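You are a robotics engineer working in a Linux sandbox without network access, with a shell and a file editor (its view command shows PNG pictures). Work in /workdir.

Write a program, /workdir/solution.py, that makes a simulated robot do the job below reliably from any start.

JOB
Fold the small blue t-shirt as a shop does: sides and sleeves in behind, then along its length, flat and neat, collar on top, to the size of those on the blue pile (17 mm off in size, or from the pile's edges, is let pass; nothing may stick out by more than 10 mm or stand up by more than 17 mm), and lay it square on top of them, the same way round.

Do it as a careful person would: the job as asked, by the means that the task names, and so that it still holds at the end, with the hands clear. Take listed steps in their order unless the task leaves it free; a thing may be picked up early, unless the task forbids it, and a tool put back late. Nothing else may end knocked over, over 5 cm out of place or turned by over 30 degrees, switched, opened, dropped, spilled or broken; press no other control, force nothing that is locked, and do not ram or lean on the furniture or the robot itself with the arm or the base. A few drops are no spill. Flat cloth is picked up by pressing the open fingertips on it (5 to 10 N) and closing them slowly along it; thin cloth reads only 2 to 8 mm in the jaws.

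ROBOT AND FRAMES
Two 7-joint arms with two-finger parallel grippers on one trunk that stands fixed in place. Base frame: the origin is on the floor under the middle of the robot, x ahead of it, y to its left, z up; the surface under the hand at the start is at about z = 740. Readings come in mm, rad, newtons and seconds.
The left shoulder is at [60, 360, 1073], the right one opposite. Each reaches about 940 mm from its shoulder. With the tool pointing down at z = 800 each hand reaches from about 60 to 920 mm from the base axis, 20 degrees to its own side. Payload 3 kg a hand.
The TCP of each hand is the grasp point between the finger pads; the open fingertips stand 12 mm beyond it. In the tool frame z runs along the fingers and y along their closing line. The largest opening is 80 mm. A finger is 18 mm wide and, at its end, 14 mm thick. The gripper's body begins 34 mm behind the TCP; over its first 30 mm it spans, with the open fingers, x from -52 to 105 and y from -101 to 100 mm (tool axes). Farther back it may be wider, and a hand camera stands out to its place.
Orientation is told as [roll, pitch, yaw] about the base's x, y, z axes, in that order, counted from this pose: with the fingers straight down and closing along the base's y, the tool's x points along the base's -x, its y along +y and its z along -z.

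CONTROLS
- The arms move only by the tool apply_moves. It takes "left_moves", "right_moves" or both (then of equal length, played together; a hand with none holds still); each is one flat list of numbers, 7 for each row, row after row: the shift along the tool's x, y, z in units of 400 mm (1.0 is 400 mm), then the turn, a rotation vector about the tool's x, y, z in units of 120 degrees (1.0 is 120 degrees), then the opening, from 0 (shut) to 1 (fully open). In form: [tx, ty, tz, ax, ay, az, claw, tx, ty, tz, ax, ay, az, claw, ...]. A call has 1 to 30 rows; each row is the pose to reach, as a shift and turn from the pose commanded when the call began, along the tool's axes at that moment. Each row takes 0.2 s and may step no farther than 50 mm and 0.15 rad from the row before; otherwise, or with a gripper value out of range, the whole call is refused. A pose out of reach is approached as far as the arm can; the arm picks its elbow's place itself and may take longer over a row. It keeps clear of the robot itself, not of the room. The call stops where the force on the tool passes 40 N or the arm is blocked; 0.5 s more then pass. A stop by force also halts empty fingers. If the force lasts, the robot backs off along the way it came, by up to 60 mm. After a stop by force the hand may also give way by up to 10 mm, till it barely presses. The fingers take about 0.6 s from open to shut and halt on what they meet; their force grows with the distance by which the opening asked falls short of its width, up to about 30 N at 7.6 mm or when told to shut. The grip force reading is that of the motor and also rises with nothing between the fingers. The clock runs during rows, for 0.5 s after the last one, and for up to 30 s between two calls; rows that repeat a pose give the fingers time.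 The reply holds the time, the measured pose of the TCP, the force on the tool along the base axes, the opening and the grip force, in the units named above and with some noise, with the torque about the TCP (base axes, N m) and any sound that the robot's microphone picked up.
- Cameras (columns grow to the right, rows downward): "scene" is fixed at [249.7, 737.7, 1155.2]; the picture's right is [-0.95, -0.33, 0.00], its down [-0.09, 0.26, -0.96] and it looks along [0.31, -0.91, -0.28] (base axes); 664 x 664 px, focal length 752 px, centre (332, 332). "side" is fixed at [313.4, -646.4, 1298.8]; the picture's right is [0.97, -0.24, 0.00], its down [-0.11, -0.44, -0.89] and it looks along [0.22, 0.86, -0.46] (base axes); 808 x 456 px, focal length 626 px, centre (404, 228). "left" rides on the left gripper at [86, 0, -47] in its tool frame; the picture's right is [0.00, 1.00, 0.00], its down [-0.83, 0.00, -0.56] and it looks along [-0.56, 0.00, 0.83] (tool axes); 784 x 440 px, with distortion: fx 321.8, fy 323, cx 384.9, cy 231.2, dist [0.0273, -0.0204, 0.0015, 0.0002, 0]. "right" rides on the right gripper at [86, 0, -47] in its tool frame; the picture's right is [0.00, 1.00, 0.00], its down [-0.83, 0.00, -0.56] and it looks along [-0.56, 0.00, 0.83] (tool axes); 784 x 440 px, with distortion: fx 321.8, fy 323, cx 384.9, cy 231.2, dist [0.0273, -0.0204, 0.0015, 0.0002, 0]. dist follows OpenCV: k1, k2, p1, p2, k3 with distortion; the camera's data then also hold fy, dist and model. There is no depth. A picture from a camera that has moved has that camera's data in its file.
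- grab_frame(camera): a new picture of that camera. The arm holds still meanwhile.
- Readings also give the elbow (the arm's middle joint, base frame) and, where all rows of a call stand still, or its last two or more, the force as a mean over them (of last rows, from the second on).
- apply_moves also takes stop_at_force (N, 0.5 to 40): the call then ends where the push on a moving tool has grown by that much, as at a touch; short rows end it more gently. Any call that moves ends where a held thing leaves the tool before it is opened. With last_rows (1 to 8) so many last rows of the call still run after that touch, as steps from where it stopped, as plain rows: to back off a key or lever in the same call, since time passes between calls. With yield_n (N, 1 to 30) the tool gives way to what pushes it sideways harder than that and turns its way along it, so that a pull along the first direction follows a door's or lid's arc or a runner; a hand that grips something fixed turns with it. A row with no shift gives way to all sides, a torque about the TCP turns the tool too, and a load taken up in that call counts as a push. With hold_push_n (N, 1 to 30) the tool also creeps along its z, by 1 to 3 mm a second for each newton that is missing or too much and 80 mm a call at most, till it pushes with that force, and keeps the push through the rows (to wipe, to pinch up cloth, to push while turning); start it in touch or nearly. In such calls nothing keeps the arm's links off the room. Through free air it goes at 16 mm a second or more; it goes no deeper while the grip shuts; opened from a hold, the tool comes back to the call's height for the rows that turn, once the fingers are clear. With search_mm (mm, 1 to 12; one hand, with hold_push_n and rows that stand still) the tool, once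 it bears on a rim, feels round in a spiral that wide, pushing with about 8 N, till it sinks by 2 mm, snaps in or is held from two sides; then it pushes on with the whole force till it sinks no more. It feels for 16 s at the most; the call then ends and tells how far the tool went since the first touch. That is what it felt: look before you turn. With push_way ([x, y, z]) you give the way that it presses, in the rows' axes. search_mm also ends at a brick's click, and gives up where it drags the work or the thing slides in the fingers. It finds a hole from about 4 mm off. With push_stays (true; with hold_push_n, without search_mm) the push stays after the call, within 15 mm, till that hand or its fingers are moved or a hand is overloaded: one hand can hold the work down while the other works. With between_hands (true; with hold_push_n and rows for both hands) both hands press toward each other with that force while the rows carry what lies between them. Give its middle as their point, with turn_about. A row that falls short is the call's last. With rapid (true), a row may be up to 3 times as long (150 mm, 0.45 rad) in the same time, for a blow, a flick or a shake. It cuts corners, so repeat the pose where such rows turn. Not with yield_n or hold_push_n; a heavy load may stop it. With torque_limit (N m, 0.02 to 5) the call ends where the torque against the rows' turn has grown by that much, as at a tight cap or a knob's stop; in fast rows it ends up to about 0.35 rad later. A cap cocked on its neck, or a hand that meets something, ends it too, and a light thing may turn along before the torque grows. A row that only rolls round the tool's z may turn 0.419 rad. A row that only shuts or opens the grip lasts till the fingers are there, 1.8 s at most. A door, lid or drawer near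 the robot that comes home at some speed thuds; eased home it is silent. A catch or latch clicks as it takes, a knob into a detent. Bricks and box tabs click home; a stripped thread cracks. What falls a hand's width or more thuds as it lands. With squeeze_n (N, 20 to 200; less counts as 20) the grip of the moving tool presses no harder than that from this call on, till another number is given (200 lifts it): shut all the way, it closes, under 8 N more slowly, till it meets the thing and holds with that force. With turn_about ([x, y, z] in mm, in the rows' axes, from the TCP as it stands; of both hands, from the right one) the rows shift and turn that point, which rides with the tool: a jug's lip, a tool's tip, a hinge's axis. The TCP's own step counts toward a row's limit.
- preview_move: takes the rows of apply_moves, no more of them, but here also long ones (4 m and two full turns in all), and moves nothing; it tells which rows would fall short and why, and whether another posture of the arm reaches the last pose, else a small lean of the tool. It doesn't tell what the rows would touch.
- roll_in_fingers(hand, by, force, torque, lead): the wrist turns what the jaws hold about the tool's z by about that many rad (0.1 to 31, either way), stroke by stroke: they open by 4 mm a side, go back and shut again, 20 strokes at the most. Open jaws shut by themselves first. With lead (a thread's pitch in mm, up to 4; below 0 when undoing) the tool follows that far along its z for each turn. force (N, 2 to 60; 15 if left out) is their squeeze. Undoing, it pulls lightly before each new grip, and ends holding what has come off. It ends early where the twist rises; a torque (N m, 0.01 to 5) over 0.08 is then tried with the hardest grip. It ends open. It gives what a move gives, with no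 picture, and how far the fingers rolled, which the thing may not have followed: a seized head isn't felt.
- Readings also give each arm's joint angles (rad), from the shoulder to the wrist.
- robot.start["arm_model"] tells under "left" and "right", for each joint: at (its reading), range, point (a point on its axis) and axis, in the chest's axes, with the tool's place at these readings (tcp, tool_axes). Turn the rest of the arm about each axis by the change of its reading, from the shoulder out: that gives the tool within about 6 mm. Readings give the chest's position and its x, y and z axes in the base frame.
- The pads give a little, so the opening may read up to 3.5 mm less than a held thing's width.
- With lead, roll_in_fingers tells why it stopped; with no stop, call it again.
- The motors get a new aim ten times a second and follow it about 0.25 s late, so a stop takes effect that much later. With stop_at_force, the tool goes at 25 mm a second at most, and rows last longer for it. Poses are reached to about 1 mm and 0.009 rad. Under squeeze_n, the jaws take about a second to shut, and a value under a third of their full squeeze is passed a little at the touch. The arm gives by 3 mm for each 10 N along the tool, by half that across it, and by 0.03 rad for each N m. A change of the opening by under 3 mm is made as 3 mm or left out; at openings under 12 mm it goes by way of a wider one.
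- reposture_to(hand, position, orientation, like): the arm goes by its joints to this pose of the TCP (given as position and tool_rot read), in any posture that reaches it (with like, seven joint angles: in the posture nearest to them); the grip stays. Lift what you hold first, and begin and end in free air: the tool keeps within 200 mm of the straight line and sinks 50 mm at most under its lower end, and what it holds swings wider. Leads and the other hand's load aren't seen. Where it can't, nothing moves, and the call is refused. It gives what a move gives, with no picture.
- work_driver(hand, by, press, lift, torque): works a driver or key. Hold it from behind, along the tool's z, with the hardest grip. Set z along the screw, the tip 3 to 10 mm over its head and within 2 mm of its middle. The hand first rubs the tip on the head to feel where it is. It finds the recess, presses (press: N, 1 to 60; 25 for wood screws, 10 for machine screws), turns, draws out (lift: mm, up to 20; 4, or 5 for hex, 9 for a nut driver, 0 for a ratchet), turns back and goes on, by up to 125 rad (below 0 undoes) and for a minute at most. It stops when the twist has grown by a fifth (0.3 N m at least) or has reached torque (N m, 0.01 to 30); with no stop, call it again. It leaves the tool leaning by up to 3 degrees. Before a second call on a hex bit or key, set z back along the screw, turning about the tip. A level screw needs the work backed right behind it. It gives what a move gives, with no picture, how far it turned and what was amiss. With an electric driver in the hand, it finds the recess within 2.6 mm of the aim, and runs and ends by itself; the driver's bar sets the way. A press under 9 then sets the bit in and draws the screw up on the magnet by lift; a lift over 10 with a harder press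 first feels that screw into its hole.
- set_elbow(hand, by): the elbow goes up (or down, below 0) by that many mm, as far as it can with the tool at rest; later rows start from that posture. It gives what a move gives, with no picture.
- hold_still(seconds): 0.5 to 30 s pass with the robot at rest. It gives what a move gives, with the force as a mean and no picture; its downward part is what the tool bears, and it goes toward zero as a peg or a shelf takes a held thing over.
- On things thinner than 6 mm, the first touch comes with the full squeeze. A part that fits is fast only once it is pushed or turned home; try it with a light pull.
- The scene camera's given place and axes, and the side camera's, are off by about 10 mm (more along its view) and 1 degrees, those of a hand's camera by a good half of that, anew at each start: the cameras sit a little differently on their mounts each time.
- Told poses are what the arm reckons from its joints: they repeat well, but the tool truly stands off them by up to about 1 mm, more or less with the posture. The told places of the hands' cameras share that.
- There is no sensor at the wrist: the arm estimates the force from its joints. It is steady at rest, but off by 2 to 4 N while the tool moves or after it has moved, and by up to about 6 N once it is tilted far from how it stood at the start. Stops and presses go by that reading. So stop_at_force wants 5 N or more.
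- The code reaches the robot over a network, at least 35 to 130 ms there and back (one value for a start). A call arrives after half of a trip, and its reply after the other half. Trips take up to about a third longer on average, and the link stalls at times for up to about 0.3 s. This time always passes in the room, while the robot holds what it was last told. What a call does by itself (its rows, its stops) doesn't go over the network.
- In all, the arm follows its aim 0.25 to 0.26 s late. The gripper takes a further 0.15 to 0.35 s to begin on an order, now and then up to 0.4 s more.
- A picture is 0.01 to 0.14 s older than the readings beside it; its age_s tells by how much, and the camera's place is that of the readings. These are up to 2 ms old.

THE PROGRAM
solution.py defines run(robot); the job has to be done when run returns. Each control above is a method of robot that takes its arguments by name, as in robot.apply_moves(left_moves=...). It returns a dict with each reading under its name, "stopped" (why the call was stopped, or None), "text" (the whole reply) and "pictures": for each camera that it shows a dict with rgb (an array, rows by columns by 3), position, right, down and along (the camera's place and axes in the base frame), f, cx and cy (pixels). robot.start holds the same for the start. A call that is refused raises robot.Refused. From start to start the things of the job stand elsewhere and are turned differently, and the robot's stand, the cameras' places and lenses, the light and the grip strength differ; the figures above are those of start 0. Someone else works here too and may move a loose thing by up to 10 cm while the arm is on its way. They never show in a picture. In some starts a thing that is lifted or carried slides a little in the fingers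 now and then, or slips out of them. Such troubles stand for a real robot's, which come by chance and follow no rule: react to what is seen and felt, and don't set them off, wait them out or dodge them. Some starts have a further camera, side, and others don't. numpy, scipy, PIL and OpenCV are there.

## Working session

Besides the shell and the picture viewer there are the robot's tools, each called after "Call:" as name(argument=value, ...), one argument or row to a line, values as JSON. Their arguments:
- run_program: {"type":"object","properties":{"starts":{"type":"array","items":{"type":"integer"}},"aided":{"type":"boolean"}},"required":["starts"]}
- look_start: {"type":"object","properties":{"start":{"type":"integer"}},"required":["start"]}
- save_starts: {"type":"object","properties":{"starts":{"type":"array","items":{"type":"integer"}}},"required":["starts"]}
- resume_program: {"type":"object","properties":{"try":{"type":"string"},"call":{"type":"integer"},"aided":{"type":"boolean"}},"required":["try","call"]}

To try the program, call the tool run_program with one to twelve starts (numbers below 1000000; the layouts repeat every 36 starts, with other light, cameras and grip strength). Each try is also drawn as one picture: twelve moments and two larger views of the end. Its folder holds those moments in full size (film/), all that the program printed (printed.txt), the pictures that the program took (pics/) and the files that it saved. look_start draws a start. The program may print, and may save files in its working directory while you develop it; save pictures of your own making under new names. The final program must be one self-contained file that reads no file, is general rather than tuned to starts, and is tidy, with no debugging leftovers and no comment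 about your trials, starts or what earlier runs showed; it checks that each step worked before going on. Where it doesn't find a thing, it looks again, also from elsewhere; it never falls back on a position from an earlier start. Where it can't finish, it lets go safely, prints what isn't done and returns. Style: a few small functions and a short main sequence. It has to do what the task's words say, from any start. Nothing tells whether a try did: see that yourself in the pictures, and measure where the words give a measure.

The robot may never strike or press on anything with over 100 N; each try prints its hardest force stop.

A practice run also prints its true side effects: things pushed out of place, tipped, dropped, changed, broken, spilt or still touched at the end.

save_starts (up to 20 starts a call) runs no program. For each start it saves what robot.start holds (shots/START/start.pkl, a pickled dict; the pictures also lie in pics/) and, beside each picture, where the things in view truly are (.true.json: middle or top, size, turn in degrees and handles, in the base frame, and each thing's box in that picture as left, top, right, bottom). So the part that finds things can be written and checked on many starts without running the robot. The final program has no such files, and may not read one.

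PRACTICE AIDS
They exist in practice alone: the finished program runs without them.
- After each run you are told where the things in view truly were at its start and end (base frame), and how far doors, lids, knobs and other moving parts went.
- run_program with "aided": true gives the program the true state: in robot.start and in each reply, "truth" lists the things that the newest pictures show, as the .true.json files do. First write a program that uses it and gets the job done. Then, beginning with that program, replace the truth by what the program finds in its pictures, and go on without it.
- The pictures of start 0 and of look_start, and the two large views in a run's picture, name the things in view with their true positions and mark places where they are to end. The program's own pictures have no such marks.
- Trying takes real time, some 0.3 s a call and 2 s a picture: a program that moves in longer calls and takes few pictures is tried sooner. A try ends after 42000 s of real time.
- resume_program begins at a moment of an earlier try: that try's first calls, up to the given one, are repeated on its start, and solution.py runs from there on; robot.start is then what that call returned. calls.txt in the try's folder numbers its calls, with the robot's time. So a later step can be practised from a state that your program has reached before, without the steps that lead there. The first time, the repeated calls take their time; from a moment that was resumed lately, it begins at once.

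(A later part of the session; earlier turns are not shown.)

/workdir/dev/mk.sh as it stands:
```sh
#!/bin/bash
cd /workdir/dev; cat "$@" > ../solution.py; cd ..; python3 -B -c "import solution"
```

```bash
cd /workdir/dev/f; cat mk.sh; cat -n a.py
```

```text
#!/bin/bash
cd /workdir/dev/f; cat "$@" > ../../solution.py; cd ../..; python3 -B -c "import solution"; rm -f log.txt
     1	"""Folds the flat blue t-shirt as a shop does and lays it on the blue pile.
     2	
     3	Each fold is pinched up on its line by both hands, so that the part beyond the line hangs down and
     4	is laid in behind. The fold along the length is laid straight on the pile and patted flat there.
     5	Lengths are in mm and angles in degrees.
     6	"""
     7	import copy
     8	
     9	import cv2
    10	import numpy as np
    11	from scipy import ndimage
    12	from scipy.optimize import least_squares
    13	from scipy.spatial.transform import Rotation
    14	
    15	HANDS = ("left", "right")
    16	SIDE = {"left": 1, "right": -1}
    17	UP = np.array([0.0, 0.0, 1.0])
    18	TABLE = 740.0
    19	
    20	# The robot
    21	TOOL_DOWN = np.diag([-1.0, 1.0, -1.0])
    22	TIP = 12.0
    23	SHOULDER = {hand: np.array([60.0, 360.0 * SIDE[hand], 1073.0]) for hand in HANDS}
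    24	NEAREST, FARTHEST = 215.0, 708.0  # from shoulder to wrist
    25	REST_POSTURE = [0.0, 0.1, 0.0, 2.05, 0.0, 0.95, 0.0]
    26	ELBOW_OUT = np.array([-1, 0, 1, 0, -1, 0, 0.7])  # the way the joints go as the elbow swings outward
    27	
    28	# The hand cameras
    29	CAMERA_AT = np.array([86.0, 0.0, -47.0])
    30	CAMERA_AXES = np.array([[0, 1, 0], [-0.828, 0, -0.561], [-0.561, 0, 0.828]]).T
    31	FINGER_ROW = 305  # the fingers hide the picture from this row on
    32	SEARCH_SPOTS = [(525, -110), (500, -400), (520, 250), (400, -100)]
    33	CALIBRATION_VIEWS = [  # yaw, pitch, distance, bearing in the picture (right, down)
    34	    (-30, 22, 430, 0, -0.2), (-30, 22, 320, 0.7, -0.2), (-70, 22, 300, -0.6, -0.2),
    35	    (-70, 34, 230, 0, -0.2), (0, -5, 240, 0, -0.1), (0, 30, 210, 0, -0.25),
    36	    (70, 10, 260, 0.4, -0.15), (70, 24, 380, 0, -0.2)]
    37	MAP_PITCH, MAP_REACH, MAP_SEARCH = 3.0, 115, 38  # mm a cell; cells
    38	
    39	# The cloth
    40	SIDE_GAPS = [48, 45, 42, 38, 32, 22, 0]  # openings through which a pinch closes
    41	LENGTH_GAPS = [58, 55, 51, 46, 38, 26, 0]
    42	EMPTY = 2.0  # shut fingers that read less hold nothing
    43	GRIP_SPREAD = 45.0  # each hand holds the length fold this far from its middle
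    44	FOLDED_THICKNESS = 20.0
    45	
    46	
    47	class Trouble(Exception):
    48	    """A step did not work."""
    49	
    50	
    51	# ---------------------------------------------------------------- poses and reach
    52	
    53	def other(hand):
    54	    return "left" if hand == "right" else "right"
    55	
    56	
    57	def heading(yaw):
    58	    return np.array([np.cos(np.radians(yaw)), np.sin(np.radians(yaw)), 0.0])
    59	
    60	
    61	def bearing(direction):
    62	    return np.degrees(np.arctan2(direction[1], direction[0]))
    63	
    64	
    65	def tool_axes(yaw=0.0, pitch=0.0, roll=0.0):
    66	    return Rotation.from_euler("xyz", [roll, pitch, yaw], degrees=True).as_matrix() @ TOOL_DOWN
    67	
    68	
    69	def crosswise(hand, yaw, tilt, roll=0.0):
    70	    """Axes of a hand that closes along the heading, tilted inward and rolled to point ahead."""
    71	    rolled = Rotation.from_rotvec(-roll * heading(yaw + 90), degrees=True).as_matrix()
    72	    return rolled @ tool_axes(yaw - SIDE[hand] * 90, -tilt)
    73	
    74	
    75	def at_tips(point, axes, gap=None):
    76	    """The pose that has the fingertips at the point."""
    77	    return point - TIP * axes[:, 2], axes, gap
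    78	
    79	
    80	def shifted(poses, shift, gap=None):
    81	    return {hand: (pose[0] + shift, pose[1], gap) for hand, pose in poses.items()}
    82	
    83	
    84	def stretch(hand, pose):
    85	    """Distance from shoulder to wrist that a pose needs."""
    86	    position, axes = pose[:2]
    87	    flange = position - 207 * axes[:, 2] - SHOULDER[hand]
    88	    lengthwise = flange @ axes[:, 2]
    89	    return np.hypot(lengthwise, np.linalg.norm(flange - lengthwise * axes[:, 2]) - 88)
    90	
    91	
    92	def viewpoint(hand, target, yaw, pitch, distance, right=0.0, down=-0.2):
    93	    """A pose in reach from which the camera has the target at that distance and bearing."""
    94	    for change in sorted(range(-32, 20, 4), key=abs):
    95	        axes = tool_axes(yaw, pitch + change)
    96	        ray = axes @ CAMERA_AXES @ np.array([right, down, 1.0])
    97	        pose = target - distance * ray / np.linalg.norm(ray) - axes @ CAMERA_AT, axes, 80.0
    98	        if NEAREST + 60 < stretch(hand, pose) < FARTHEST - 20:
    99	            return pose
   100	    return None
   101	
   102	
   103	class Arms:
   104	    """Moves the hands through stations; a station gives (position, axes, gap) for each hand."""
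   105	
   106	    def __init__(self, robot):
   107	        self.robot, self.state = robot, robot.start
   108	        self.gap = {hand: self.width(hand) for hand in HANDS}
   109	        self.picked_at = None
   110	
   111	    def pose(self, hand):
   112	        position = np.array(self.state[hand + "_position"], float)
   113	        return position, tool_axes(*np.degrees(self.state[hand + "_tool_rot"])[::-1]), self.gap[hand]
   114	
   115	    def poses(self):
   116	        return {hand: self.pose(hand) for hand in HANDS}
   117	
   118	    def width(self, hand):
   119	        return self.state[hand + "_gripper_width"]
   120	
   121	    def call(self, control, **arguments):
   122	        try:
   123	            self.state = getattr(self.robot, control)(**arguments)
   124	        except self.robot.Refused as refusal:
   125	            raise Trouble(f"a move was refused ({refusal})") from refusal
   126	
   127	    def rows(self, hand, path):
   128	        start, frame, _ = self.pose(hand)
   129	        return [float(value) for position, axes, gap in path for value in (
   130	            *(frame.T @ (position - start) / 400),
   131	            *(Rotation.from_matrix(frame.T @ axes).as_rotvec(degrees=True) / 120),
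   132	            np.clip(gap / 80, 0, 1))]
   133	
   134	    def paths(self, stations, step, turn):
   135	        """Splits the way through the stations into rows; None keeps a part of a pose as it is."""
   136	        paths = {hand: [self.pose(hand)] for hand in stations[0]}
   137	        for station in stations:
   138	            legs = []
   139	            for hand, path in paths.items():
   140	                start = path[-1]
   141	                goal = [old if new is None else new for new, old in zip(station[hand], start)]
   142	                spin = Rotation.from_matrix(start[1].T @ goal[1]).as_rotvec()
   143	                legs.append((path, start, goal[0] - start[0], spin, goal[2] - start[2]))
   144	            count = int(np.ceil(max(max(1, np.linalg.norm(shift) / step, np.linalg.norm(spin) / turn)
   145	                                    for _, _, shift, spin, _ in legs)))
   146	            for path, (position, axes, gap), shift, spin, opening in legs:
   147	                path += [(position + s * shift, axes @ Rotation.from_rotvec(s * spin).as_matrix(),
   148	                          gap + s * opening) for s in np.arange(1, count + 1) / count]
   149	        return {hand: path[1:] for hand, path in paths.items()}
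   150	
   151	    def move(self, *stations, step=45.0, turn=0.14, rest=0, **options):
   152	        paths = {hand: path + path[-1:] * rest for hand, path in self.paths(stations, step, turn).items()}
   153	        for first in range(0, max(map(len, paths.values())), 30):
   154	            part = {hand: path[first:first + 30] for hand, path in paths.items()}
   155	            self.call("apply_moves", **{hand + "_moves": self.rows(hand, part[hand]) for hand in part}, **options)
   156	            self.gap.update({hand: part[hand][-1][2] for hand in part})
   157	            if self.state["stopped"]:
   158	                raise Trouble(f"a move was stopped ({self.state['stopped']})")
   159	            if max(np.linalg.norm(self.pose(hand)[0] - part[hand][-1][0]) for hand in part) > 20:
   160	                raise Trouble("a hand did not get where it was sent")
   161	
   162	    def carry(self, *stations, **options):
   163	        """Moves with the cloth in both hands and checks that it still is."""
   164	        self.move(*stations, **options)
   165	        if min(map(self.width, HANDS)) < EMPTY:
   166	            raise Trouble("the cloth slipped out of the fingers")
   167	
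   168	    def reposture(self, hand, pose, like):
   169	        orientation = Rotation.from_matrix(pose[1] @ TOOL_DOWN).as_euler("xyz")
   170	        self.call("reposture_to", hand=hand, position=pose[0].tolist(), orientation=orientation.tolist(), like=like)
   171	
   172	    def swing_elbow_out(self, hand):
   173	        """Makes room for the other arm; the hand stays where it is."""
   174	        joints = np.array(self.state[hand + "_joint angles"])
   175	        self.reposture(hand, self.pose(hand), (joints + (1.1 - joints[2]) * ELBOW_OUT).tolist())
   176	
   177	    def park(self, *hands):
   178	        """Takes the hands up and aside, and sets a wound-up arm right again."""
   179	        aside = {hand: (np.array([600.0, 470.0 * SIDE[hand], 1030.0]), tool_axes(), 80.0) for hand in hands}
   180	        arrived = succeeds(self.move, aside)
   181	        for hand in hands:
   182	            joints = self.state[hand + "_joint angles"]
   183	            if not arrived or abs(joints[0]) + abs(joints[2]) > 1.6:
   184	                self.reposture(hand, aside[hand], REST_POSTURE)
   185	
   186	    def withdraw(self):
   187	        """Puts back what the hands hold, lets go and gets clear."""
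   188	        if self.picked_at:
   189	            away = max(np.linalg.norm(self.pose(hand)[0] - self.picked_at[hand][0]) for hand in HANDS)
   190	            succeeds(self.move, *[shifted(self.picked_at, z * UP) for z in (min(away, 150), 6)], step=25)
   191	            succeeds(self.move, dict.fromkeys(HANDS, (None, None, 30.0)), rest=2)
   192	            self.picked_at = None
   193	        low = {hand: pose for hand, pose in self.poses().items() if pose[0][2] < TABLE + 200}
   194	        if low:
   195	            succeeds(self.move, shifted(low, 130 * UP), step=25)
   196	        succeeds(self.park, *HANDS)
   197	
   198	
   199	def succeeds(action, *arguments, **options):
   200	    try:
   201	        action(*arguments, **options)
   202	    except Trouble:
   203	        return False
   204	    return True
   205	
   206	
   207	# ---------------------------------------------------------------- seeing
   208	
   209	def contours(mask):
   210	    return cv2.findContours(mask.astype(np.uint8), cv2.RETR_EXTERNAL, cv2.CHAIN_APPROX_NONE)[0]
   211	
   212	
   213	def centre_and_area(points):
   214	    mean = points.mean(0)
   215	    moments = cv2.moments((points - mean)[:, :2].astype(np.float32))
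   216	    return mean + np.array([moments["m10"], moments["m01"], 0]) / moments["m00"], moments["m00"]
   217	
   218	
   219	def square_yaw(outline, guess):
   220	    """The heading, within 45 degrees of the guess, to which most of the outline is parallel or square."""
   221	    slopes = bearing((np.roll(outline, len(outline) // 12, axis=0) - outline).T)
   222	
   223	    def deviations(yaw, window):
   224	        off = (slopes - yaw + 45) % 90 - 45
   225	        return off[abs(off) < window]
   226	
   227	    yaw = max(guess + np.arange(-44, 45), key=lambda yaw: np.sum(4 - abs(deviations(yaw, 4))))
   228	    return yaw + np.median(deviations(yaw, 8))
   229	
   230	
   231	class Shot:
   232	    """A picture of a hand camera, with the pose from which it was taken."""
   233	
   234	    def __init__(self, picture, mount_error):
   235	        self.told = np.array(picture["position"]), np.array([picture[k] for k in ("right", "down", "along")]).T
   236	        self.lens = np.array([[picture["f"], 0, picture["cx"]],
   237	                              [0, picture.get("fy", picture["f"]), picture["cy"]], [0, 0, 1]])
   238	        self.distortion = np.array(picture.get("dist", np.zeros(5)), float)
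   239	        self.correct(mount_error)
   240	        red, _, blue = cv2.split(cv2.GaussianBlur(picture["rgb"].astype(np.float32), (0, 0), 0.8))
   241	        self.blue = (blue - red) / (blue + red + 20) > 0.16
   242	
   243	    def correct(self, mount_error):
   244	        position, axes = self.told
   245	        self.position = position + axes @ mount_error[:3]
   246	        self.axes = axes @ Rotation.from_rotvec(mount_error[3:], degrees=True).as_matrix()
   247	
   248	    def inside(self, pixels):
   249	        return ((pixels > 0) & (pixels < (self.blue.shape[1] - 1, FINGER_ROW))).all(axis=1)
   250	
   251	    def on_plane(self, pixels, z):
   252	        flat = cv2.undistortPoints(pixels.astype(float)[:, None], self.lens, self.distortion)[:, 0]
   253	        rays = np.c_[flat, np.ones(len(flat))] @ self.axes.T
   254	        return self.position + rays * ((z - self.position[2]) / np.minimum(rays[:, 2], -1e-3))[:, None]
   255	
   256	    def blue_at(self, points):
   257	        """1 at the points that are seen blue, -1 at those seen otherwise, 0 at those not seen well."""
   258	        rays = points - self.position
   259	        local = rays @ self.axes
   260	        seen = np.flatnonzero((np.hypot(*rays[:, :2].T) < -1.6 * rays[:, 2])
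   261	                              & (np.hypot(*local[:, :2].T) < 1.5 * local[:, 2]))
   262	        result = np.zeros(len(points), np.float32)
   263	        if len(seen):
   264	            pixels = cv2.projectPoints(local[seen], np.zeros(3), np.zeros(3), self.lens, self.distortion)[0][:, 0]
   265	            columns, rows = np.round(pixels[self.inside(pixels)]).astype(int).T
   266	            result[seen[self.inside(pixels)]] = 2 * self.blue[rows, columns] - 1
   267	        return result
   268	
   269	    def shirts(self):
   270	        """Outline of each blue patch that holds a pale print, and of that print, in pixels."""
   271	        solid = np.zeros(self.blue.shape, np.uint8)
   272	        cv2.drawContours(solid, contours(self.blue), -1, 1, cv2.FILLED)
   273	        cores, count = ndimage.label(ndimage.distance_transform_edt(solid) > 9)
   274	        nearest = ndimage.distance_transform_edt(cores == 0, return_distances=False, return_indices=True)
   275	        owner = cores[tuple(nearest)]
   276	        found = []
   277	        for index in range(1, count + 1):
   278	            line = max(contours(self.blue & (owner == index)), key=cv2.contourArea)
   279	            patch = cv2.fillPoly(np.zeros_like(solid), [line], 1)
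   280	            hull = cv2.fillPoly(np.zeros_like(solid), [cv2.convexHull(line)], 1)
   281	            pale = ndimage.binary_opening(hull & ~self.blue, iterations=3)
   282	            depth = ndimage.distance_transform_edt(pale)
   283	            if depth.max() > 15:
   284	                parts = ndimage.label(pale)[0]
   285	                disc = parts == parts.flat[depth.argmax()]
   286	                found.append((contours(patch | disc)[0][:, 0], contours(ndimage.binary_dilation(disc))[0][:, 0]))
   287	        return found
   288	
   289	
   290	class Shirt:
   291	    """A shirt seen from above: u runs from its print toward its collar, v to its left."""
   292	
   293	    def __init__(self, shot, outline, disc, z, yaw=None):
   294	        self.eye, self.whole = shot.position, shot.inside(outline).all()
   295	        outline, disc = shot.on_plane(outline, z), shot.on_plane(disc, z)
   296	        self.origin, disc_area = centre_and_area(disc)
   297	        middle, area = centre_and_area(outline)
   298	        self.folded = area < 5 * disc_area
   299	        to_collar = middle - self.origin if self.folded else self.origin - middle
   300	        self.yaw = square_yaw(outline, bearing(to_collar) if yaw is None else yaw)
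   301	        self.outline, self.disc = self.own(outline), self.own(disc)
   302	        self.u, self.v = self.outline.T
   303	
   304	    def own(self, points):
   305	        return (points - self.origin) @ np.array([heading(self.yaw), heading(self.yaw + 90)]).T
   306	
   307	    def point(self, u, v):
   308	        return self.origin + u * heading(self.yaw) + v * heading(self.yaw + 90)
   309	
   310	    def middle(self):
   311	        return self.point(*(self.outline.min(0) + self.outline.max(0)) / 2)
   312	
   313	    def side(self, sign, u, span=15):
   314	        """v of the left (1) or right (-1) edge near u."""
   315	        return edge(self.v[(abs(self.u - u) < span) & (sign * self.v > 0)])
   316	
   317	    def end(self, sign, v, span=10):
   318	        """u of the collar (1) or the lower (-1) edge near v."""
   319	        return edge(self.u[(abs(self.v - v) < span) & (sign * self.u > 0)])
   320	
   321	    def box(self):
   322	        """Middle, length and width of a shirt whose sides are folded in."""
   323	        low, high = self.end(-1, 0, 50), self.u.max()
   324	        places = (low + high) / 2 + np.arange(-60, 61, 30)
   325	        left, right = (np.mean([self.side(sign, u) for u in places]) for sign in (1, -1))
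   326	        return self.point((low + high) / 2, (left + right) / 2), high - low, left - right
   327	
   328	    def pattern(self, turn):
   329	        """A map of the edges of the shirt and its print: above 0 on their blue side, below on the other."""
   330	        rotation = np.array([heading(self.yaw + turn), heading(self.yaw + turn + 90)])[:, :2]
   331	        lines = [np.round(line @ rotation / MAP_PITCH + MAP_REACH).astype(np.int32) for line in (self.outline, self.disc)]
   332	        shape = cv2.fillPoly(np.zeros((2 * MAP_REACH + 1,) * 2, np.float32), lines, 1)
   333	        return cv2.GaussianBlur(shape, (0, 0), 1) - cv2.GaussianBlur(shape, (0, 0), 4)
   334	
   335	
   336	def edge(values):
   337	    if not len(values):
   338	        raise Trouble("an edge of a shirt is not where it should be")
   339	    return np.median(values)
   340	
   341	
   342	class Eyes:
   343	    """Finds the shirts with the hand cameras."""
   344	
   345	    def __init__(self, arms):
   346	        self.arms = arms
   347	        self.mount_error = {hand: np.zeros(6) for hand in HANDS}
   348	
   349	    def shoot(self, hand):
   350	        return Shot(self.arms.robot.grab_frame(camera=hand)["pictures"][hand], self.mount_error[hand])
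   351	
   352	    def look(self, hand, pose):
   353	        """The picture from that pose, or from as near to it as the hand gets."""
   354	        if pose is not None:
   355	            succeeds(self.arms.move, {hand: pose}, rest=2)
   356	        return self.shoot(hand)
   357	
   358	    def view(self, folded, spot, yaw, distance, sideways=False, pitch=18):
   359	        """The folded or the spread shirt that is seen nearest to the spot, from above it; None if none is."""
   360	        hand = "left" if spot[1] > 20 else "right"
   361	        self.arms.park(other(hand))
   362	        facing = (yaw or 0) - 90 * SIDE[hand] * sideways
   363	        shot = self.look(hand, viewpoint(hand, spot, facing, pitch, distance, 0, -0.22))
   364	        seen = [Shirt(shot, outline, disc, spot[2], yaw) for outline, disc in shot.shirts()]
   365	        return min((shirt for shirt in seen if shirt.folded == folded), default=None,
   366	                   key=lambda shirt: np.linalg.norm(shirt.middle() - spot))
   367	
   368	    def search(self, folded, z):
   369	        for x, y in SEARCH_SPOTS:
   370	            shirt = self.view(folded, np.array([x, y, z]), None, 650)
   371	            if shirt and not shirt.whole:
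   372	                shirt = self.view(folded, shirt.middle(), None, 650)
   373	            if shirt and shirt.whole:
   374	                return shirt
   375	        raise Trouble(f"the {'pile' if folded else 'spread shirt'} is not to be seen")
   376	
   377	    def see(self, shirt, distance, sideways=False, pitch=18):
   378	        """The same shirt, seen anew and whole."""
   379	        spot = shirt.middle()
   380	        for farther in (1.0, 1.1, 1.25):
   381	            found = self.view(shirt.folded, spot, shirt.yaw, farther * distance, sideways, pitch)
   382	            if found and found.whole:
   383	                return found
   384	            spot = (found or self.search(shirt.folded, spot[2])).middle()
   385	        raise Trouble("a shirt is not to be seen whole")
   386	
   387	    def follow(self, shirt):
   388	        """The shirt itself if the hands, where they are, see it in its place; else a copy at its new place."""
   389	        steps = MAP_PITCH * np.arange(-MAP_REACH - MAP_SEARCH, MAP_REACH + MAP_SEARCH + 1)
   390	        points = shirt.origin + np.stack(np.meshgrid(steps, steps, [0.0]), axis=-1).reshape(-1, 3)
   391	        seen = sum(self.shoot(hand).blue_at(points) for hand in HANDS).reshape(len(steps), -1)
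   392	        turns = np.arange(-24, 25, 2)
   393	        scores = np.array([cv2.matchTemplate(seen, shirt.pattern(turn), cv2.TM_CCORR) for turn in turns])
   394	        near = slice(MAP_SEARCH - 3, MAP_SEARCH + 4)
   395	        if scores[abs(turns) <= 2, near, near].max() >= 0.88 * scores.max():
   396	            return shirt
   397	        turn, row, column = np.unravel_index(scores.argmax(), scores.shape)
   398	        moved = copy.copy(shirt)
   399	        moved.origin = shirt.origin + MAP_PITCH * np.array([column - MAP_SEARCH, row - MAP_SEARCH, 0])
   400	        moved.yaw = shirt.yaw + turns[turn]
   401	        return moved
   402	
   403	    def calibrate(self, hand, spot):
   404	        """Finds how a camera sits on its mount from views of the print at the spot; gives the print's place."""
   405	        self.arms.park(other(hand))
   406	        ahead, inward = bearing(spot - SHOULDER[hand]), -SIDE[hand]
   407	        seen = []
   408	        for yaw, pitch, distance, right, down in CALIBRATION_VIEWS:
   409	            pose = viewpoint(hand, spot, ahead + inward * yaw, pitch, distance, inward * right, down)
   410	            if pose is not None:
   411	                shot = self.look(hand, pose)
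   412	                seen += [(shot, disc) for _, disc in shot.shirts() if shot.inside(disc).all()
   413	                         and np.linalg.norm(shot.on_plane(disc, spot[2]).mean(0) - spot) < 120]
   414	
   415	        def misfit(x):
   416	            mount_error, place, print_radius = x[:6], x[6:9], x[9]
   417	            terms = [mount_error[:3] / 8, mount_error[3:] / 0.7, [(place[2] - spot[2]) / 20]]
   418	            for shot, disc in seen:
   419	                shot.correct(mount_error)
   420	                centre, area = centre_and_area(shot.on_plane(disc, place[2]))
   421	                blur = 1.2 * np.linalg.norm(shot.position - centre) / shot.lens[0, 0]
   422	                terms += [(centre - place)[:2] / 0.5, [(np.sqrt(area / np.pi) - blur - print_radius) / 0.25]]
   423	            return np.concatenate(terms)
   424	
   425	        def slopes(x):
   426	            return np.array([(misfit(x + step) - misfit(x - step)) / 0.04 for step in 0.02 * np.eye(10)]).T
   427	
   428	        if len(seen) < 5:
   429	            raise Trouble("the shirt's print is not seen often enough to set the cameras by it")
   430	        fit = least_squares(misfit, np.r_[np.zeros(6), spot, 60.0], slopes, loss="soft_l1", f_scale=2.0)
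   431	        if abs(fit.fun[7:]).max() > 5:
   432	            raise Trouble("the views of the shirt's print do not agree")
   433	        self.mount_error[hand] = fit.x[:6]
   434	        return fit.x[6:9]
   435	
   436	
```

```bash
cd /workdir/dev/f; cat -n b.py; cat hook.py
```

```text
     1	# ---------------------------------------------------------------- the steps
     2	
     3	def find_shirt(eyes):
     4	    """Finds the spread shirt and sets both cameras by its print."""
     5	    spot = eyes.search(False, TABLE + 4).origin
     6	    for hand in ("right", "left"):
     7	        spot = eyes.calibrate(hand, spot)
     8	    return eyes.search(False, spot[2])
     9	
    10	
    11	def find_pile(eyes):
    12	    """Finds the top shirt of the pile; two views of its print give its height."""
    13	    slanted = eyes.see(eyes.search(True, TABLE + 38), 340, sideways=True, pitch=48)
    14	    upright = eyes.see(slanted, 340, sideways=True)
    15	    first, second = ((pile.origin - pile.eye) / (pile.origin - pile.eye)[2] for pile in (slanted, upright))
    16	    rise = (upright.origin - slanted.origin) @ (first - second) / np.sum((first - second) ** 2)
    17	    if not TABLE < upright.origin[2] + rise < TABLE + 100:
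    18	        raise Trouble("the two views of the pile do not agree")
    19	    upright.origin = upright.origin + (rise - 4) * UP
    20	    return eyes.see(upright, 340, sideways=True)
    21	
    22	
    23	def pinch(eyes, shirt, grips, gaps, drift=np.zeros(3)):
    24	    """Presses the open fingertips on the cloth and closes them along it; gives the hands' poses then.
    25	
    26	    The hand of the first grip goes ahead and makes room for the other.
    27	    """
    28	    arms, first = eyes.arms, next(iter(grips))
    29	    touch = {hand: at_tips(point + 9 * abs(axes[2, 0]) * UP, axes) for hand, (point, axes) in grips.items()}
    30	    above = shifted(touch, 130 * UP, gaps[0])
    31	    arms.park(other(first))
    32	    arms.move({first: above[first]})
    33	    arms.swing_elbow_out(first)
    34	    arms.move(above, shifted(touch, 70 * UP), rest=1)
    35	    if eyes.follow(shirt) is not shirt:
    36	        raise Trouble("the shirt was moved")
    37	    arms.move(shifted(touch, 40 * UP), shifted(touch, 3 * UP), step=15)
    38	    arms.move(dict.fromkeys(HANDS, (None, None, None)), rest=6, hold_push_n=7)
    39	    arms.picked_at = arms.poses()
    40	    arms.carry(*[shifted(arms.picked_at, drift * (gaps[0] - gap) / 2, gap) for gap in gaps[1:]], hold_push_n=7)
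    41	    return arms.poses()
    42	
    43	
    44	def side_grips(shirt, sign, line):
    45	    """Where the hands take a side fold: one at the shoulder, leaning as its reach needs, one at the hem."""
    46	    out = sign * heading(shirt.yaw + 90)
    47	    shoulder = shirt.point(shirt.end(1, sign * (line + SIDE_GAPS[0] / 2)) - 14, sign * line)
    48	    hem = shirt.point(shirt.end(-1, sign * line) + 18, sign * (line - 2))
    49	
    50	    def need(hand, tilt):
    51	        axes = tool_axes(shirt.yaw, -tilt)
    52	        return max(stretch(hand, at_tips(shoulder + way, axes)) for way in (45 * out, 170 * UP - 155 * out))
    53	
    54	    choices = [(hand, tilt) for tilt in (0, 10, 20) for hand in sorted(HANDS, key=lambda hand: need(hand, tilt))]
    55	    hand, tilt = min(choices, key=lambda choice: max(need(*choice), FARTHEST))
    56	    return {hand: (shoulder, tool_axes(shirt.yaw, -tilt)), other(hand): (hem, tool_axes(shirt.yaw))}
    57	
    58	
    59	def fold_side(eyes, shirt, sign, half_width):
    60	    """Folds the left (1) or the right (-1) side and its sleeve in behind, to that half width."""
    61	    arms, shirt = eyes.arms, eyes.see(shirt, 600)
    62	    # The side that is folded last lies lowest and spreads, so it is taken farther in and drawn farther out.
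    63	    line, drag, drift = (half_width + 3, 5, 0) if sign > 0 else (half_width - 4.5, 15, 1)
    64	    flap = max(sign * shirt.v) - line
    65	    if flap < 120:
    66	        raise Trouble("a side of the shirt lies neither open nor folded")
    67	    out, along = sign * heading(shirt.yaw + 90), heading(shirt.yaw)
    68	    held = pinch(eyes, shirt, side_grips(shirt, sign, line), SIDE_GAPS, -drift * out)
    69	    taut = {hand: (position + 4 * np.sign(shirt.own(position)[0]) * along, axes) for hand, (position, axes, _) in held.items()}
    70	
    71	    def at(outward, height, gap=None):
    72	        return shifted(taut, outward * out + height * UP, gap)
    73	
    74	    arms.carry(at(-15, 55), at(-0.41 * flap, 0.85 * flap), at(-0.91 * flap, flap), step=30, rest=1)
    75	    arms.carry(at(drag - 10, 14), at(drag, 5), step=25)
    76	    arms.move(at(drag, 5, 30))
    77	    arms.picked_at = None
    78	    arms.move(at(drag + 25, 15), at(drag + 35, 65), step=15)
    79	    arms.move(at(drag + 30, 120))
    80	    shirt = eyes.see(shirt, 600)
    81	    if abs(max(sign * shirt.v) - half_width) > 20:
    82	        raise Trouble("a side of the shirt did not go in behind along its line")
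    83	    return shirt
    84	
    85	
    86	def holding(middle, yaw, spread, tilt, most_roll=0, gap=None):
    87	    """Poses that hold a fold with its middle at that point; the hands lean as far as their reach needs."""
    88	    def pose(hand, tilt, roll):
    89	        return at_tips(middle + SIDE[hand] * spread * heading(yaw + 90), crosswise(hand, yaw, tilt, roll), gap)
    90	
    91	    leans = [(more, 0) for more in range(tilt, 38, 2)] + [(38, roll) for roll in range(0, most_roll + 1, 4)]
    92	    leans += [(more, most_roll) for more in range(40, 51, 2)]
    93	    tilt, roll = min(leans, key=lambda lean: max(stretch("left", pose("left", *lean)), FARTHEST))
    94	    back = max(range(0, -31, -3), key=lambda back: min(stretch("right", pose("right", tilt, back)), NEAREST))
    95	    return {"left": pose("left", tilt, roll), "right": pose("right", tilt, back or roll / 3)}
    96	
    97	
    98	class Laying:
    99	    """The way by which the hanging halves are let down at the pile's far edge and drawn out to its near edge."""
   100	
   101	    def __init__(self, pile, hanging):
   102	        middle, length, _ = pile.box()
   103	        self.yaw, self.hanging = pile.yaw, hanging
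   104	        self.edge = middle - length / 2 * heading(pile.yaw) + 8 * UP
   105	        self.far = length + 17
   106	        while self.far > 100 and stretch("left", self.over()["left"]) > FARTHEST + 4:
   107	            self.far -= 4
   108	        self.lacking = length + 17 - self.far
   109	
   110	    def at(self, u, height, spread=GRIP_SPREAD + 2, tilt=20, most_roll=0, gap=None):
   111	        return holding(self.edge + u * heading(self.yaw) + height * UP, self.yaw, spread, tilt, most_roll, gap)
   112	
   113	    def over(self):
   114	        return self.at(self.far, self.hanging + 4, GRIP_SPREAD, 28, 64)
   115	
   116	    def drawn(self, share, *hold):
   117	        top = self.hanging - 22
   118	        return self.at(self.far + share * (26 - self.far), top + share * (30 - top) - 5 * np.sin(np.pi * share), *hold)
   119	
   120	    def lay(self, arms):
   121	        if self.lacking > 25:
   122	            self.swing(arms)
   123	        else:
   124	            arms.carry(self.drawn(0, GRIP_SPREAD, 28, 64), step=20)
   125	        arms.carry(self.drawn(0.25, GRIP_SPREAD, 28, 56), self.drawn(0.5, GRIP_SPREAD, 20, 40),
   126	                   self.drawn(0.9), self.drawn(1), step=20, turn=0.1)
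   127	
   128	    def swing(self, arms):
   129	        """Swings the hanging ends out to a far edge that the hands do not reach."""
   130	        def at(u, height):
   131	            return shifted(self.over(), u * heading(self.yaw) + height * UP)
   132	
   133	        arms.carry(at(-120, 10), step=20, rest=5)
   134	        arms.carry(at(-70, 10), at(-20, 10), at(0, -10), at(0, -45), step=140, rapid=True)
   135	
   136	    def let_go(self, arms):
   137	        arms.move(self.at(26, 24), self.at(26, 24, gap=14), self.at(15, 24, gap=36), rest=1)
   138	        arms.picked_at = None
   139	        arms.move(self.at(0, 38), self.at(-7, 75), step=15)
   140	        arms.move(self.at(106, 180))
   141	
   142	
   143	def fold_onto(eyes, shirt, pile):
   144	    """Folds the shirt along its length and lays it on the pile; gives the pile as it then stands."""
   145	    arms, pile = eyes.arms, eyes.see(pile, 340, sideways=True)
   146	    shirt = eyes.see(shirt, 380, sideways=True)
   147	    hanging = pile.box()[1] + 7.5
   148	    if shirt.box()[1] < 1.8 * hanging:
   149	        raise Trouble("the shirt does not lie at its full length")
   150	    u = shirt.u.max() - hanging
   151	    middle = shirt.point(u, (shirt.side(1, u, 40) + shirt.side(-1, u, 40)) / 2) + 2 * UP
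   152	    pinch(eyes, shirt, {hand: (middle + SIDE[hand] * GRIP_SPREAD * heading(shirt.yaw + 90),
   153	                               crosswise(hand, shirt.yaw, 20)) for hand in ("right", "left")}, LENGTH_GAPS)
   154	    top = np.r_[middle[:2], pile.origin[2] + hanging + 12]
   155	    arms.carry(holding(middle + 100 * UP, shirt.yaw, GRIP_SPREAD, 20), holding(top, shirt.yaw, GRIP_SPREAD, 28), step=30)
   156	    for _ in range(3):
   157	        laying = Laying(pile, hanging)
   158	        arms.carry(laying.over(), step=35, rest=1)
   159	        found = eyes.follow(pile)
   160	        if found is pile:
   161	            laying.lay(arms)
   162	            laying.let_go(arms)
   163	            return pile
   164	        pile = found
   165	    raise Trouble("the pile does not stay in its place")
   166	
   167	
   168	def fingertips(points, yaw):
   169	    """Stations of the right hand's shut fingertips through the points, pointing back where those are near."""
   170	    def room(pitch):
   171	        return min(NEAREST + 10, *(stretch("right", at_tips(point, tool_axes(yaw, pitch))) for point in points))
   172	
   173	    axes = tool_axes(yaw, max(range(0, 31, 5), key=room))
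   174	    return [{"right": at_tips(point + 9 * abs(axes[2, 0]) * UP, axes, 0.0)} for point in points]
   175	
   176	
   177	def touch_up(arms, stations):
   178	    arms.park("left")
   179	    arms.move(shifted(stations[0], 70 * UP, 0.0), *stations, shifted(stations[-1], 70 * UP), step=50)
   180	
   181	
   182	def pat_flat(arms, pile):
   183	    """Pats along the folds and over the middle of the shirt on the pile."""
   184	    middle, length, width = pile.box()
   185	    fold, rim = 17 - length / 2, width / 2 - 18
   186	    spots = [(fold, v) for v in np.linspace(rim, -rim, 5)] + [(u, -rim) for u in np.linspace(-55, 84, 5)]
   187	    spots += [(45, -30), (5, -30), (-20, 0), (25, 0), (5, 30), (45, 30)] + [(u, rim) for u in np.linspace(84, -55, 5)]
   188	    stations = []
   189	    for u, v in spots:
   190	        point = middle + u * heading(pile.yaw) + v * heading(pile.yaw + 90) + (22 if -30 < u < 70 else 19) * UP
   191	        stations += fingertips([point + height * UP for height in (34, 0, 0, 34)], pile.yaw)
   192	    touch_up(arms, stations)
   193	
   194	
   195	def outline_on(eyes, pile):
   196	    """The shirt that lies on the pile, with its outline given from the pile's middle, in the pile's axes."""
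   197	    raised = copy.copy(pile)
   198	    raised.origin = pile.origin + FOLDED_THICKNESS * UP
   199	    top = eyes.see(raised, 330, sideways=True)
   200	    points = np.array([top.point(u, v) for u, v in top.outline])
   201	    return top, pile.own(points) - pile.own(pile.box()[0])
   202	
   203	
   204	def push_in(arms, pile, bulges):
   205	    """Pushes the side edges in with the fingertips at the places (u, v) where they bulge."""
   206	    middle, _, width = pile.box()
   207	    stations = []
   208	    for u, v in bulges:
   209	        start, end = abs(v) + 24, width / 2 + 8
   210	        stations += fingertips([middle + u * heading(pile.yaw) + np.sign(v) * out * heading(pile.yaw + 90) + height * UP
   211	                                for out, height in ((start, 60), (start, 12), (end + 8, 12), (end, 12), (end, 12), (start, 14), (start, 60))],
   212	                               pile.yaw)
   213	    touch_up(arms, stations)
   214	
   215	
   216	def neaten(eyes, pile):
   217	    """Pats the shirt flat, pushes in what bulges and checks how it lies on the pile."""
   218	    _, length, width = pile.box()
   219	    pat_flat(eyes.arms, pile)
   220	    for turn in range(3):
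   221	        top, outline = outline_on(eyes, pile)
   222	        bulges = []
   223	        for sign in (1, -1):
   224	            for u in (-75, -25, 25, 70):
   225	                v = max(sign * outline[abs(outline[:, 0] - u) < 28, 1])
   226	                if v > width / 2 + 7:
   227	                    bulges.append((u, sign * v))
   228	        if not bulges or turn == 2:
   229	            break
   230	        push_in(eyes.arms, pile, bulges)
   231	    off = np.r_[outline.max(0), -outline.min(0)] - np.tile([length / 2, width / 2], 2)
   232	    if abs(off).max() > 17 or top.u.max() < -top.u.min():
   233	        raise Trouble(f"the shirt does not lie square on the pile (an edge is {abs(off).max():.0f} mm off)")
   234	
   235	
   236	def attempt(step, eyes, *arguments, tries=3):
   237	    """Does a step; where it does not work, gets clear and begins it anew."""
   238	    for left in range(tries - 1, -1, -1):
   239	        try:
   240	            return step(eyes, *arguments)
   241	        except Trouble as trouble:
   242	            print(f"{step.__name__}: {trouble}")
   243	            eyes.arms.withdraw()
   244	            if not left:
   245	                raise
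   246	
   247	
   248	def run(robot):
   249	    eyes = Eyes(Arms(robot))
   250	    try:
   251	        shirt = attempt(find_shirt, eyes)
   252	        pile = attempt(find_pile, eyes)
   253	        width = pile.box()[2] - 4
   254	        shirt = attempt(fold_side, eyes, shirt, 1, width / 2)
   255	        shirt = attempt(fold_side, eyes, shirt, -1, width - shirt.side(1, 20, 90))
   256	        pile = attempt(fold_onto, eyes, shirt, pile)
   257	        attempt(neaten, eyes, pile, tries=2)
   258	        print("Done: the shirt lies folded on the pile.")
   259	    except Trouble as trouble:
   260	        print(f"Not done: the shirt does not lie neatly folded on the pile, as {trouble}.")
   261	    eyes.arms.withdraw()


# ======== dev hooks
import time, pickle, os, sys
np.set_printoptions(precision=0, suppress=True, linewidth=200)
T0 = time.time()
def log(*a):
    with open("log.txt", "a") as f: builtins_print(*a, file=f)
builtins_print = print
def print(*a): log("PRINT", *a); builtins_print(*a)
def wrap(owner, name, after):
    old = owner[name] if isinstance(owner, dict) else getattr(owner, name)
    def new(*a, **k):
        r = old(*a, **k); after(r, *a, **k); return r
    new.__name__ = old.__name__
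    owner.__setitem__(name, new) if isinstance(owner, dict) else setattr(owner, name, new)
G = globals(); ST = {"n": 0}
def show(a, tag=""):
    s = a.state
    log("%-8s #%d t=%.0f rt=%.0f" % (tag, ST["n"], s["t"], time.time() - T0), *["| %s %s w=%.1f" % (h[0], a.pose(h)[0], a.width(h)) for h in HANDS])
def after_call(r, a, control, **k):
    ST["n"] += 1; ST["arms"] = a
    extra = [l for l in a.state["text"].split("\n") if not l.startswith(("left_", "right_", "t:", "chest", "left joints", "right joints"))]
    extra = [e for e in extra if not e.startswith("stops so far")]
    if extra: log("NOTE #%d" % ST["n"], control, [e.replace("hand out of reach, approached as far as the arm can", "")[:200] for e in extra])
    if control == "reposture_to": log("REPOSTURE", k["hand"], np.round(a.state[k["hand"] + "_joint angles"], 2).tolist())
    with open("joints.txt", "a") as f: builtins_print(ST["n"], *a.state["left_joint angles"], *a.state["right_joint angles"], file=f)
wrap(Arms, "call", after_call)
def after_shot(r, s, picture, err): ST["n"] += 1; s.rgb = picture["rgb"]; ST["shot"] = s
wrap(Shot, "__init__", after_shot)
def after_see(c, e, *a, **k):
    ST["eyes"] = e
    us = np.linspace(c.u.min() + 25, c.u.max() - 45, 5)
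    try: log("SEE #%d" % ST["n"], "o=%s yaw=%.1f u=[%.0f %.0f] v=[%.0f %.0f]" % (c.origin, c.yaw, c.u.min(), c.u.max(), c.v.min(), c.v.max()), "L", np.array([c.side(1, u) for u in us]), "R", np.array([-c.side(-1, u) for u in us]))
    except Trouble: pass
wrap(Eyes, "see", after_see)
wrap(Eyes, "view", lambda c, e, *a, **k: (c is None or not c.whole) and log("VIEW #%d" % ST["n"], "none" if c is None else "cut", a[1], a[3]))
wrap(Eyes, "calibrate", lambda r, e, h, s: log("calib", h, e.mount_error[h].round(1).tolist(), r.round(1).tolist()))
_match = cv2.matchTemplate; SC = []
def spy(*a): SC.append(_match(*a)); return SC[-1]
cv2.matchTemplate = spy
def after_follow(r, e, c):
    s = np.array(SC); SC.clear(); t, i, j = np.unravel_index(s.argmax(), s.shape); m = len(s) // 2; n = slice(MAP_SEARCH - 3, MAP_SEARCH + 4)
    far = s.copy(); far[:, MAP_SEARCH - 6:MAP_SEARCH + 7, MAP_SEARCH - 6:MAP_SEARCH + 7] = 0
    log("FOLLOW #%d" % ST["n"], "same" if r is c else "MOVED", "best %.0f here %.0f else %.0f at" % (s.max(), s[m - 1:m + 2, n, n].max(), far.max()), 3 * (j - MAP_SEARCH), 3 * (i - MAP_SEARCH), 2 * (t - m))
wrap(Eyes, "follow", after_follow)
wrap(G, "pinch", lambda r, e, *a: show(e.arms, "pinched"))
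wrap(Laying, "lay", lambda r, l, a: show(a, "laid far=%.0f" % l.far))
def after_onto(pile, e, *a):
    ST["pile"] = pile; pickle.dump((pile.__dict__, e.mount_error), open("pile.pkl", "wb")); show(e.arms, "let go")
    m, l, w = pile.box(); log("PILE", m.round(1).tolist(), "%.1f x %.1f yaw %.1f" % (w, l, pile.yaw))
wrap(G, "fold_onto", after_onto)
def onpile(tag):
    pile, a = ST["pile"], ST["eyes"].arms; m = pile.own(pile.box()[0])
    uv = lambda p: ["%d,%d" % tuple(np.round(pile.own(q) - m)) for q in np.array(p)]
    for t in a.state.get("truth") or []:
        if t["name"].startswith("small"): log("ONPILE", tag, "own", *uv(t["own_corners"]), "box", *uv(t["corners"]), "top", t["top_z"] - 782, "mid", t["centre"][2] - 782)
def after_outline(r, e, pile):
    o = r[1]; f = lambda s: " ".join("%.0f" % max(s * o[abs(o[:, 0] - u) < 6, 1], default=0) for u in (-95, -50, -5, 40, 80))
    log("OUTLINE #%d" % ST["n"], "L", f(1), "R", f(-1), "near %.0f far %.0f" % (o[:, 0].min(), o[:, 0].max()), "max %.0f %.0f" % (o[:, 1].max(), -o[:, 1].min())); onpile("")
    s = ST["shot"]; ST["k"] = ST.get("k", 0) + 1
    pickle.dump((pile.box()[0], pile.yaw, [dict(rgb=s.rgb, position=s.position, axes=s.axes, lens=s.lens, dist=s.distortion)]), open("o%d.pkl" % ST["k"], "wb"))
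wrap(G, "outline_on", after_outline)
wrap(G, "pat_flat", lambda r, a, p: show(a, "patted"))
wrap(G, "push_in", lambda r, a, p, b: log("PUSHED #%d" % ST["n"], np.array(b).round().astype(int).tolist()))
def stereo(name):
    e, pile = ST["eyes"], ST["pile"]; spot, yaw = pile.box()[0] + 25 * UP, pile.yaw
    p, r, g = viewpoint("right", spot, yaw + 90, 22, 300, 0, -0.18)
    shots = [e.look("right", (p + du * heading(yaw) + dv * heading(yaw + 90), r, g)) for du, dv in ((-60, 0), (0, 40), (0, 0), (0, -40), (60, 0))]
    pickle.dump((spot, yaw, [dict(rgb=s.rgb, position=s.position, axes=s.axes, lens=s.lens, dist=s.distortion) for s in shots]), open(name + ".pkl", "wb"))
def start_number(): return int(os.getcwd().split("start")[-1])
_run = run
def run(robot):
    log("start", start_number())
    _run(robot)
    if "pile" in ST: stereo("h2"); ST["eyes"].arms.withdraw()
    show(ST["arms"], "end")
```

```bash
cd /workdir/dev; cat rep.py; python3 rep.py 022 2>&1 | cut -c1-190 | head -120
```

```text
import sys,glob,re,numpy as np
from clear import clearance
for d in sorted(glob.glob('/workdir/runs/'+sys.argv[1]+'*'),key=lambda d:int(d.split('start')[-1].split('_')[0])%36):
    T=open(d+'/log.txt').read(); n=int(d.split('start')[-1].split('_')[0])
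    J=np.loadtxt(d+'/joints.txt',ndmin=2); c=min((clearance(r[1:8],r[8:15]),int(r[0])) for r in J)
    O=re.findall(r"OUTLINE #\d+ (.*) max (\d+ \d+)",T); top=re.findall(r"top (\d+)\.0 mid",T); W=[float(x) for l in re.findall(r"pinched.*",T) for x in re.findall(r"w=([\d.]+)",l)]
    print("%d(%d)"%(n,n%36),"cl %.0f#%d"%(c[0][0],c[1]),*re.findall(r"far=\d+",T),"w%.1f"%min(W,default=0),"first",O[0][1] if O else "-","|",O[-1][0] if O else "-","x%d"%(len(O)-1),"top","/".join(top))
    for l in T.split("\n"):
        if l.startswith(("NOTE","VIEW")) or "MOVED" in l or (l.startswith("PRINT") and "Done:" not in l): print("     ",l[:230])
576(0) cl 51#115 far=236 w3.8 first 96 99 | L 92 92 93 94 93 R 85 85 91 93 91 near -114 far 116 x3 top 30/29/30/30
      PRINT neaten: a move was refused (row 1 steps farther than a row can; nothing moved)
578(2) cl 86#105 far=235 w3.9 first 94 90 | L 84 87 89 94 90 R 82 86 89 90 89 near -116 far 116 x0 top 28
581(5) cl 59#109 far=234 w4.2 first 99 96 | L 92 88 90 92 91 R 91 92 94 92 89 near -115 far 116 x1 top 29/34
583(7) cl 55#107 far=236 w4.2 first 100 103 | L 90 92 96 97 95 R 83 90 95 97 96 near -127 far 106 x5 top 29/29/32/28/28/29
      PRINT neaten: the shirt does not lie square on the pile (an edge is 19 mm off)
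      PRINT neaten: the shirt does not lie square on the pile (an edge is 18 mm off)
      PRINT Not done: the shirt does not lie neatly folded on the pile, as the shirt does not lie square on the pile (an edge is 18 mm off).
584(8) cl 51#107 far=236 w3.8 first 93 109 | L 94 94 96 95 94 R 82 87 90 91 92 near -120 far 111 x1 top 32/32
585(9) cl 73#59 far=216 w3.8 first 100 94 | L 83 86 88 88 85 R 90 93 98 96 96 near -118 far 117 x2 top 28/28/30
586(10) cl 61#107 far=234 w3.6 first 96 98 | L 82 83 86 91 90 R 86 88 91 94 93 near -115 far 116 x1 top 30/31
587(11) cl 55#104 far=234 w3.2 first 100 95 | L 85 88 92 94 94 R 90 88 92 93 93 near -119 far 112 x1 top 30/35
589(13) cl 31#107 far=234 w3.9 first 97 88 | L 90 92 93 92 89 R 86 85 86 87 85 near -113 far 118 x1 top 27/27
590(14) cl 98#103 far=174 w3.7 first 92 92 | L 88 88 91 91 91 R 88 90 92 92 85 near -120 far 111 x0 top 31
591(15) cl 97#114 far=235 w3.9 first 99 94 | L 89 92 93 92 90 R 90 91 94 95 93 near -118 far 113 x1 top 29/30
      VIEW #3 cut [ 525. -110.  744.] 650
      VIEW #43 cut [ 525. -110.  746.] 650
594(18) cl 54#107 far=233 w3.2 first 91 109 | L 92 90 92 93 86 R 85 95 97 106 94 near -118 far 117 x5 top 31/33/33/31/31/31
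      PRINT neaten: the shirt does not lie square on the pile (an edge is 17 mm off)
      PRINT neaten: the shirt does not lie square on the pile (an edge is 19 mm off)
      PRINT Not done: the shirt does not lie neatly folded on the pile, as the shirt does not lie square on the pile (an edge is 19 mm off).
```

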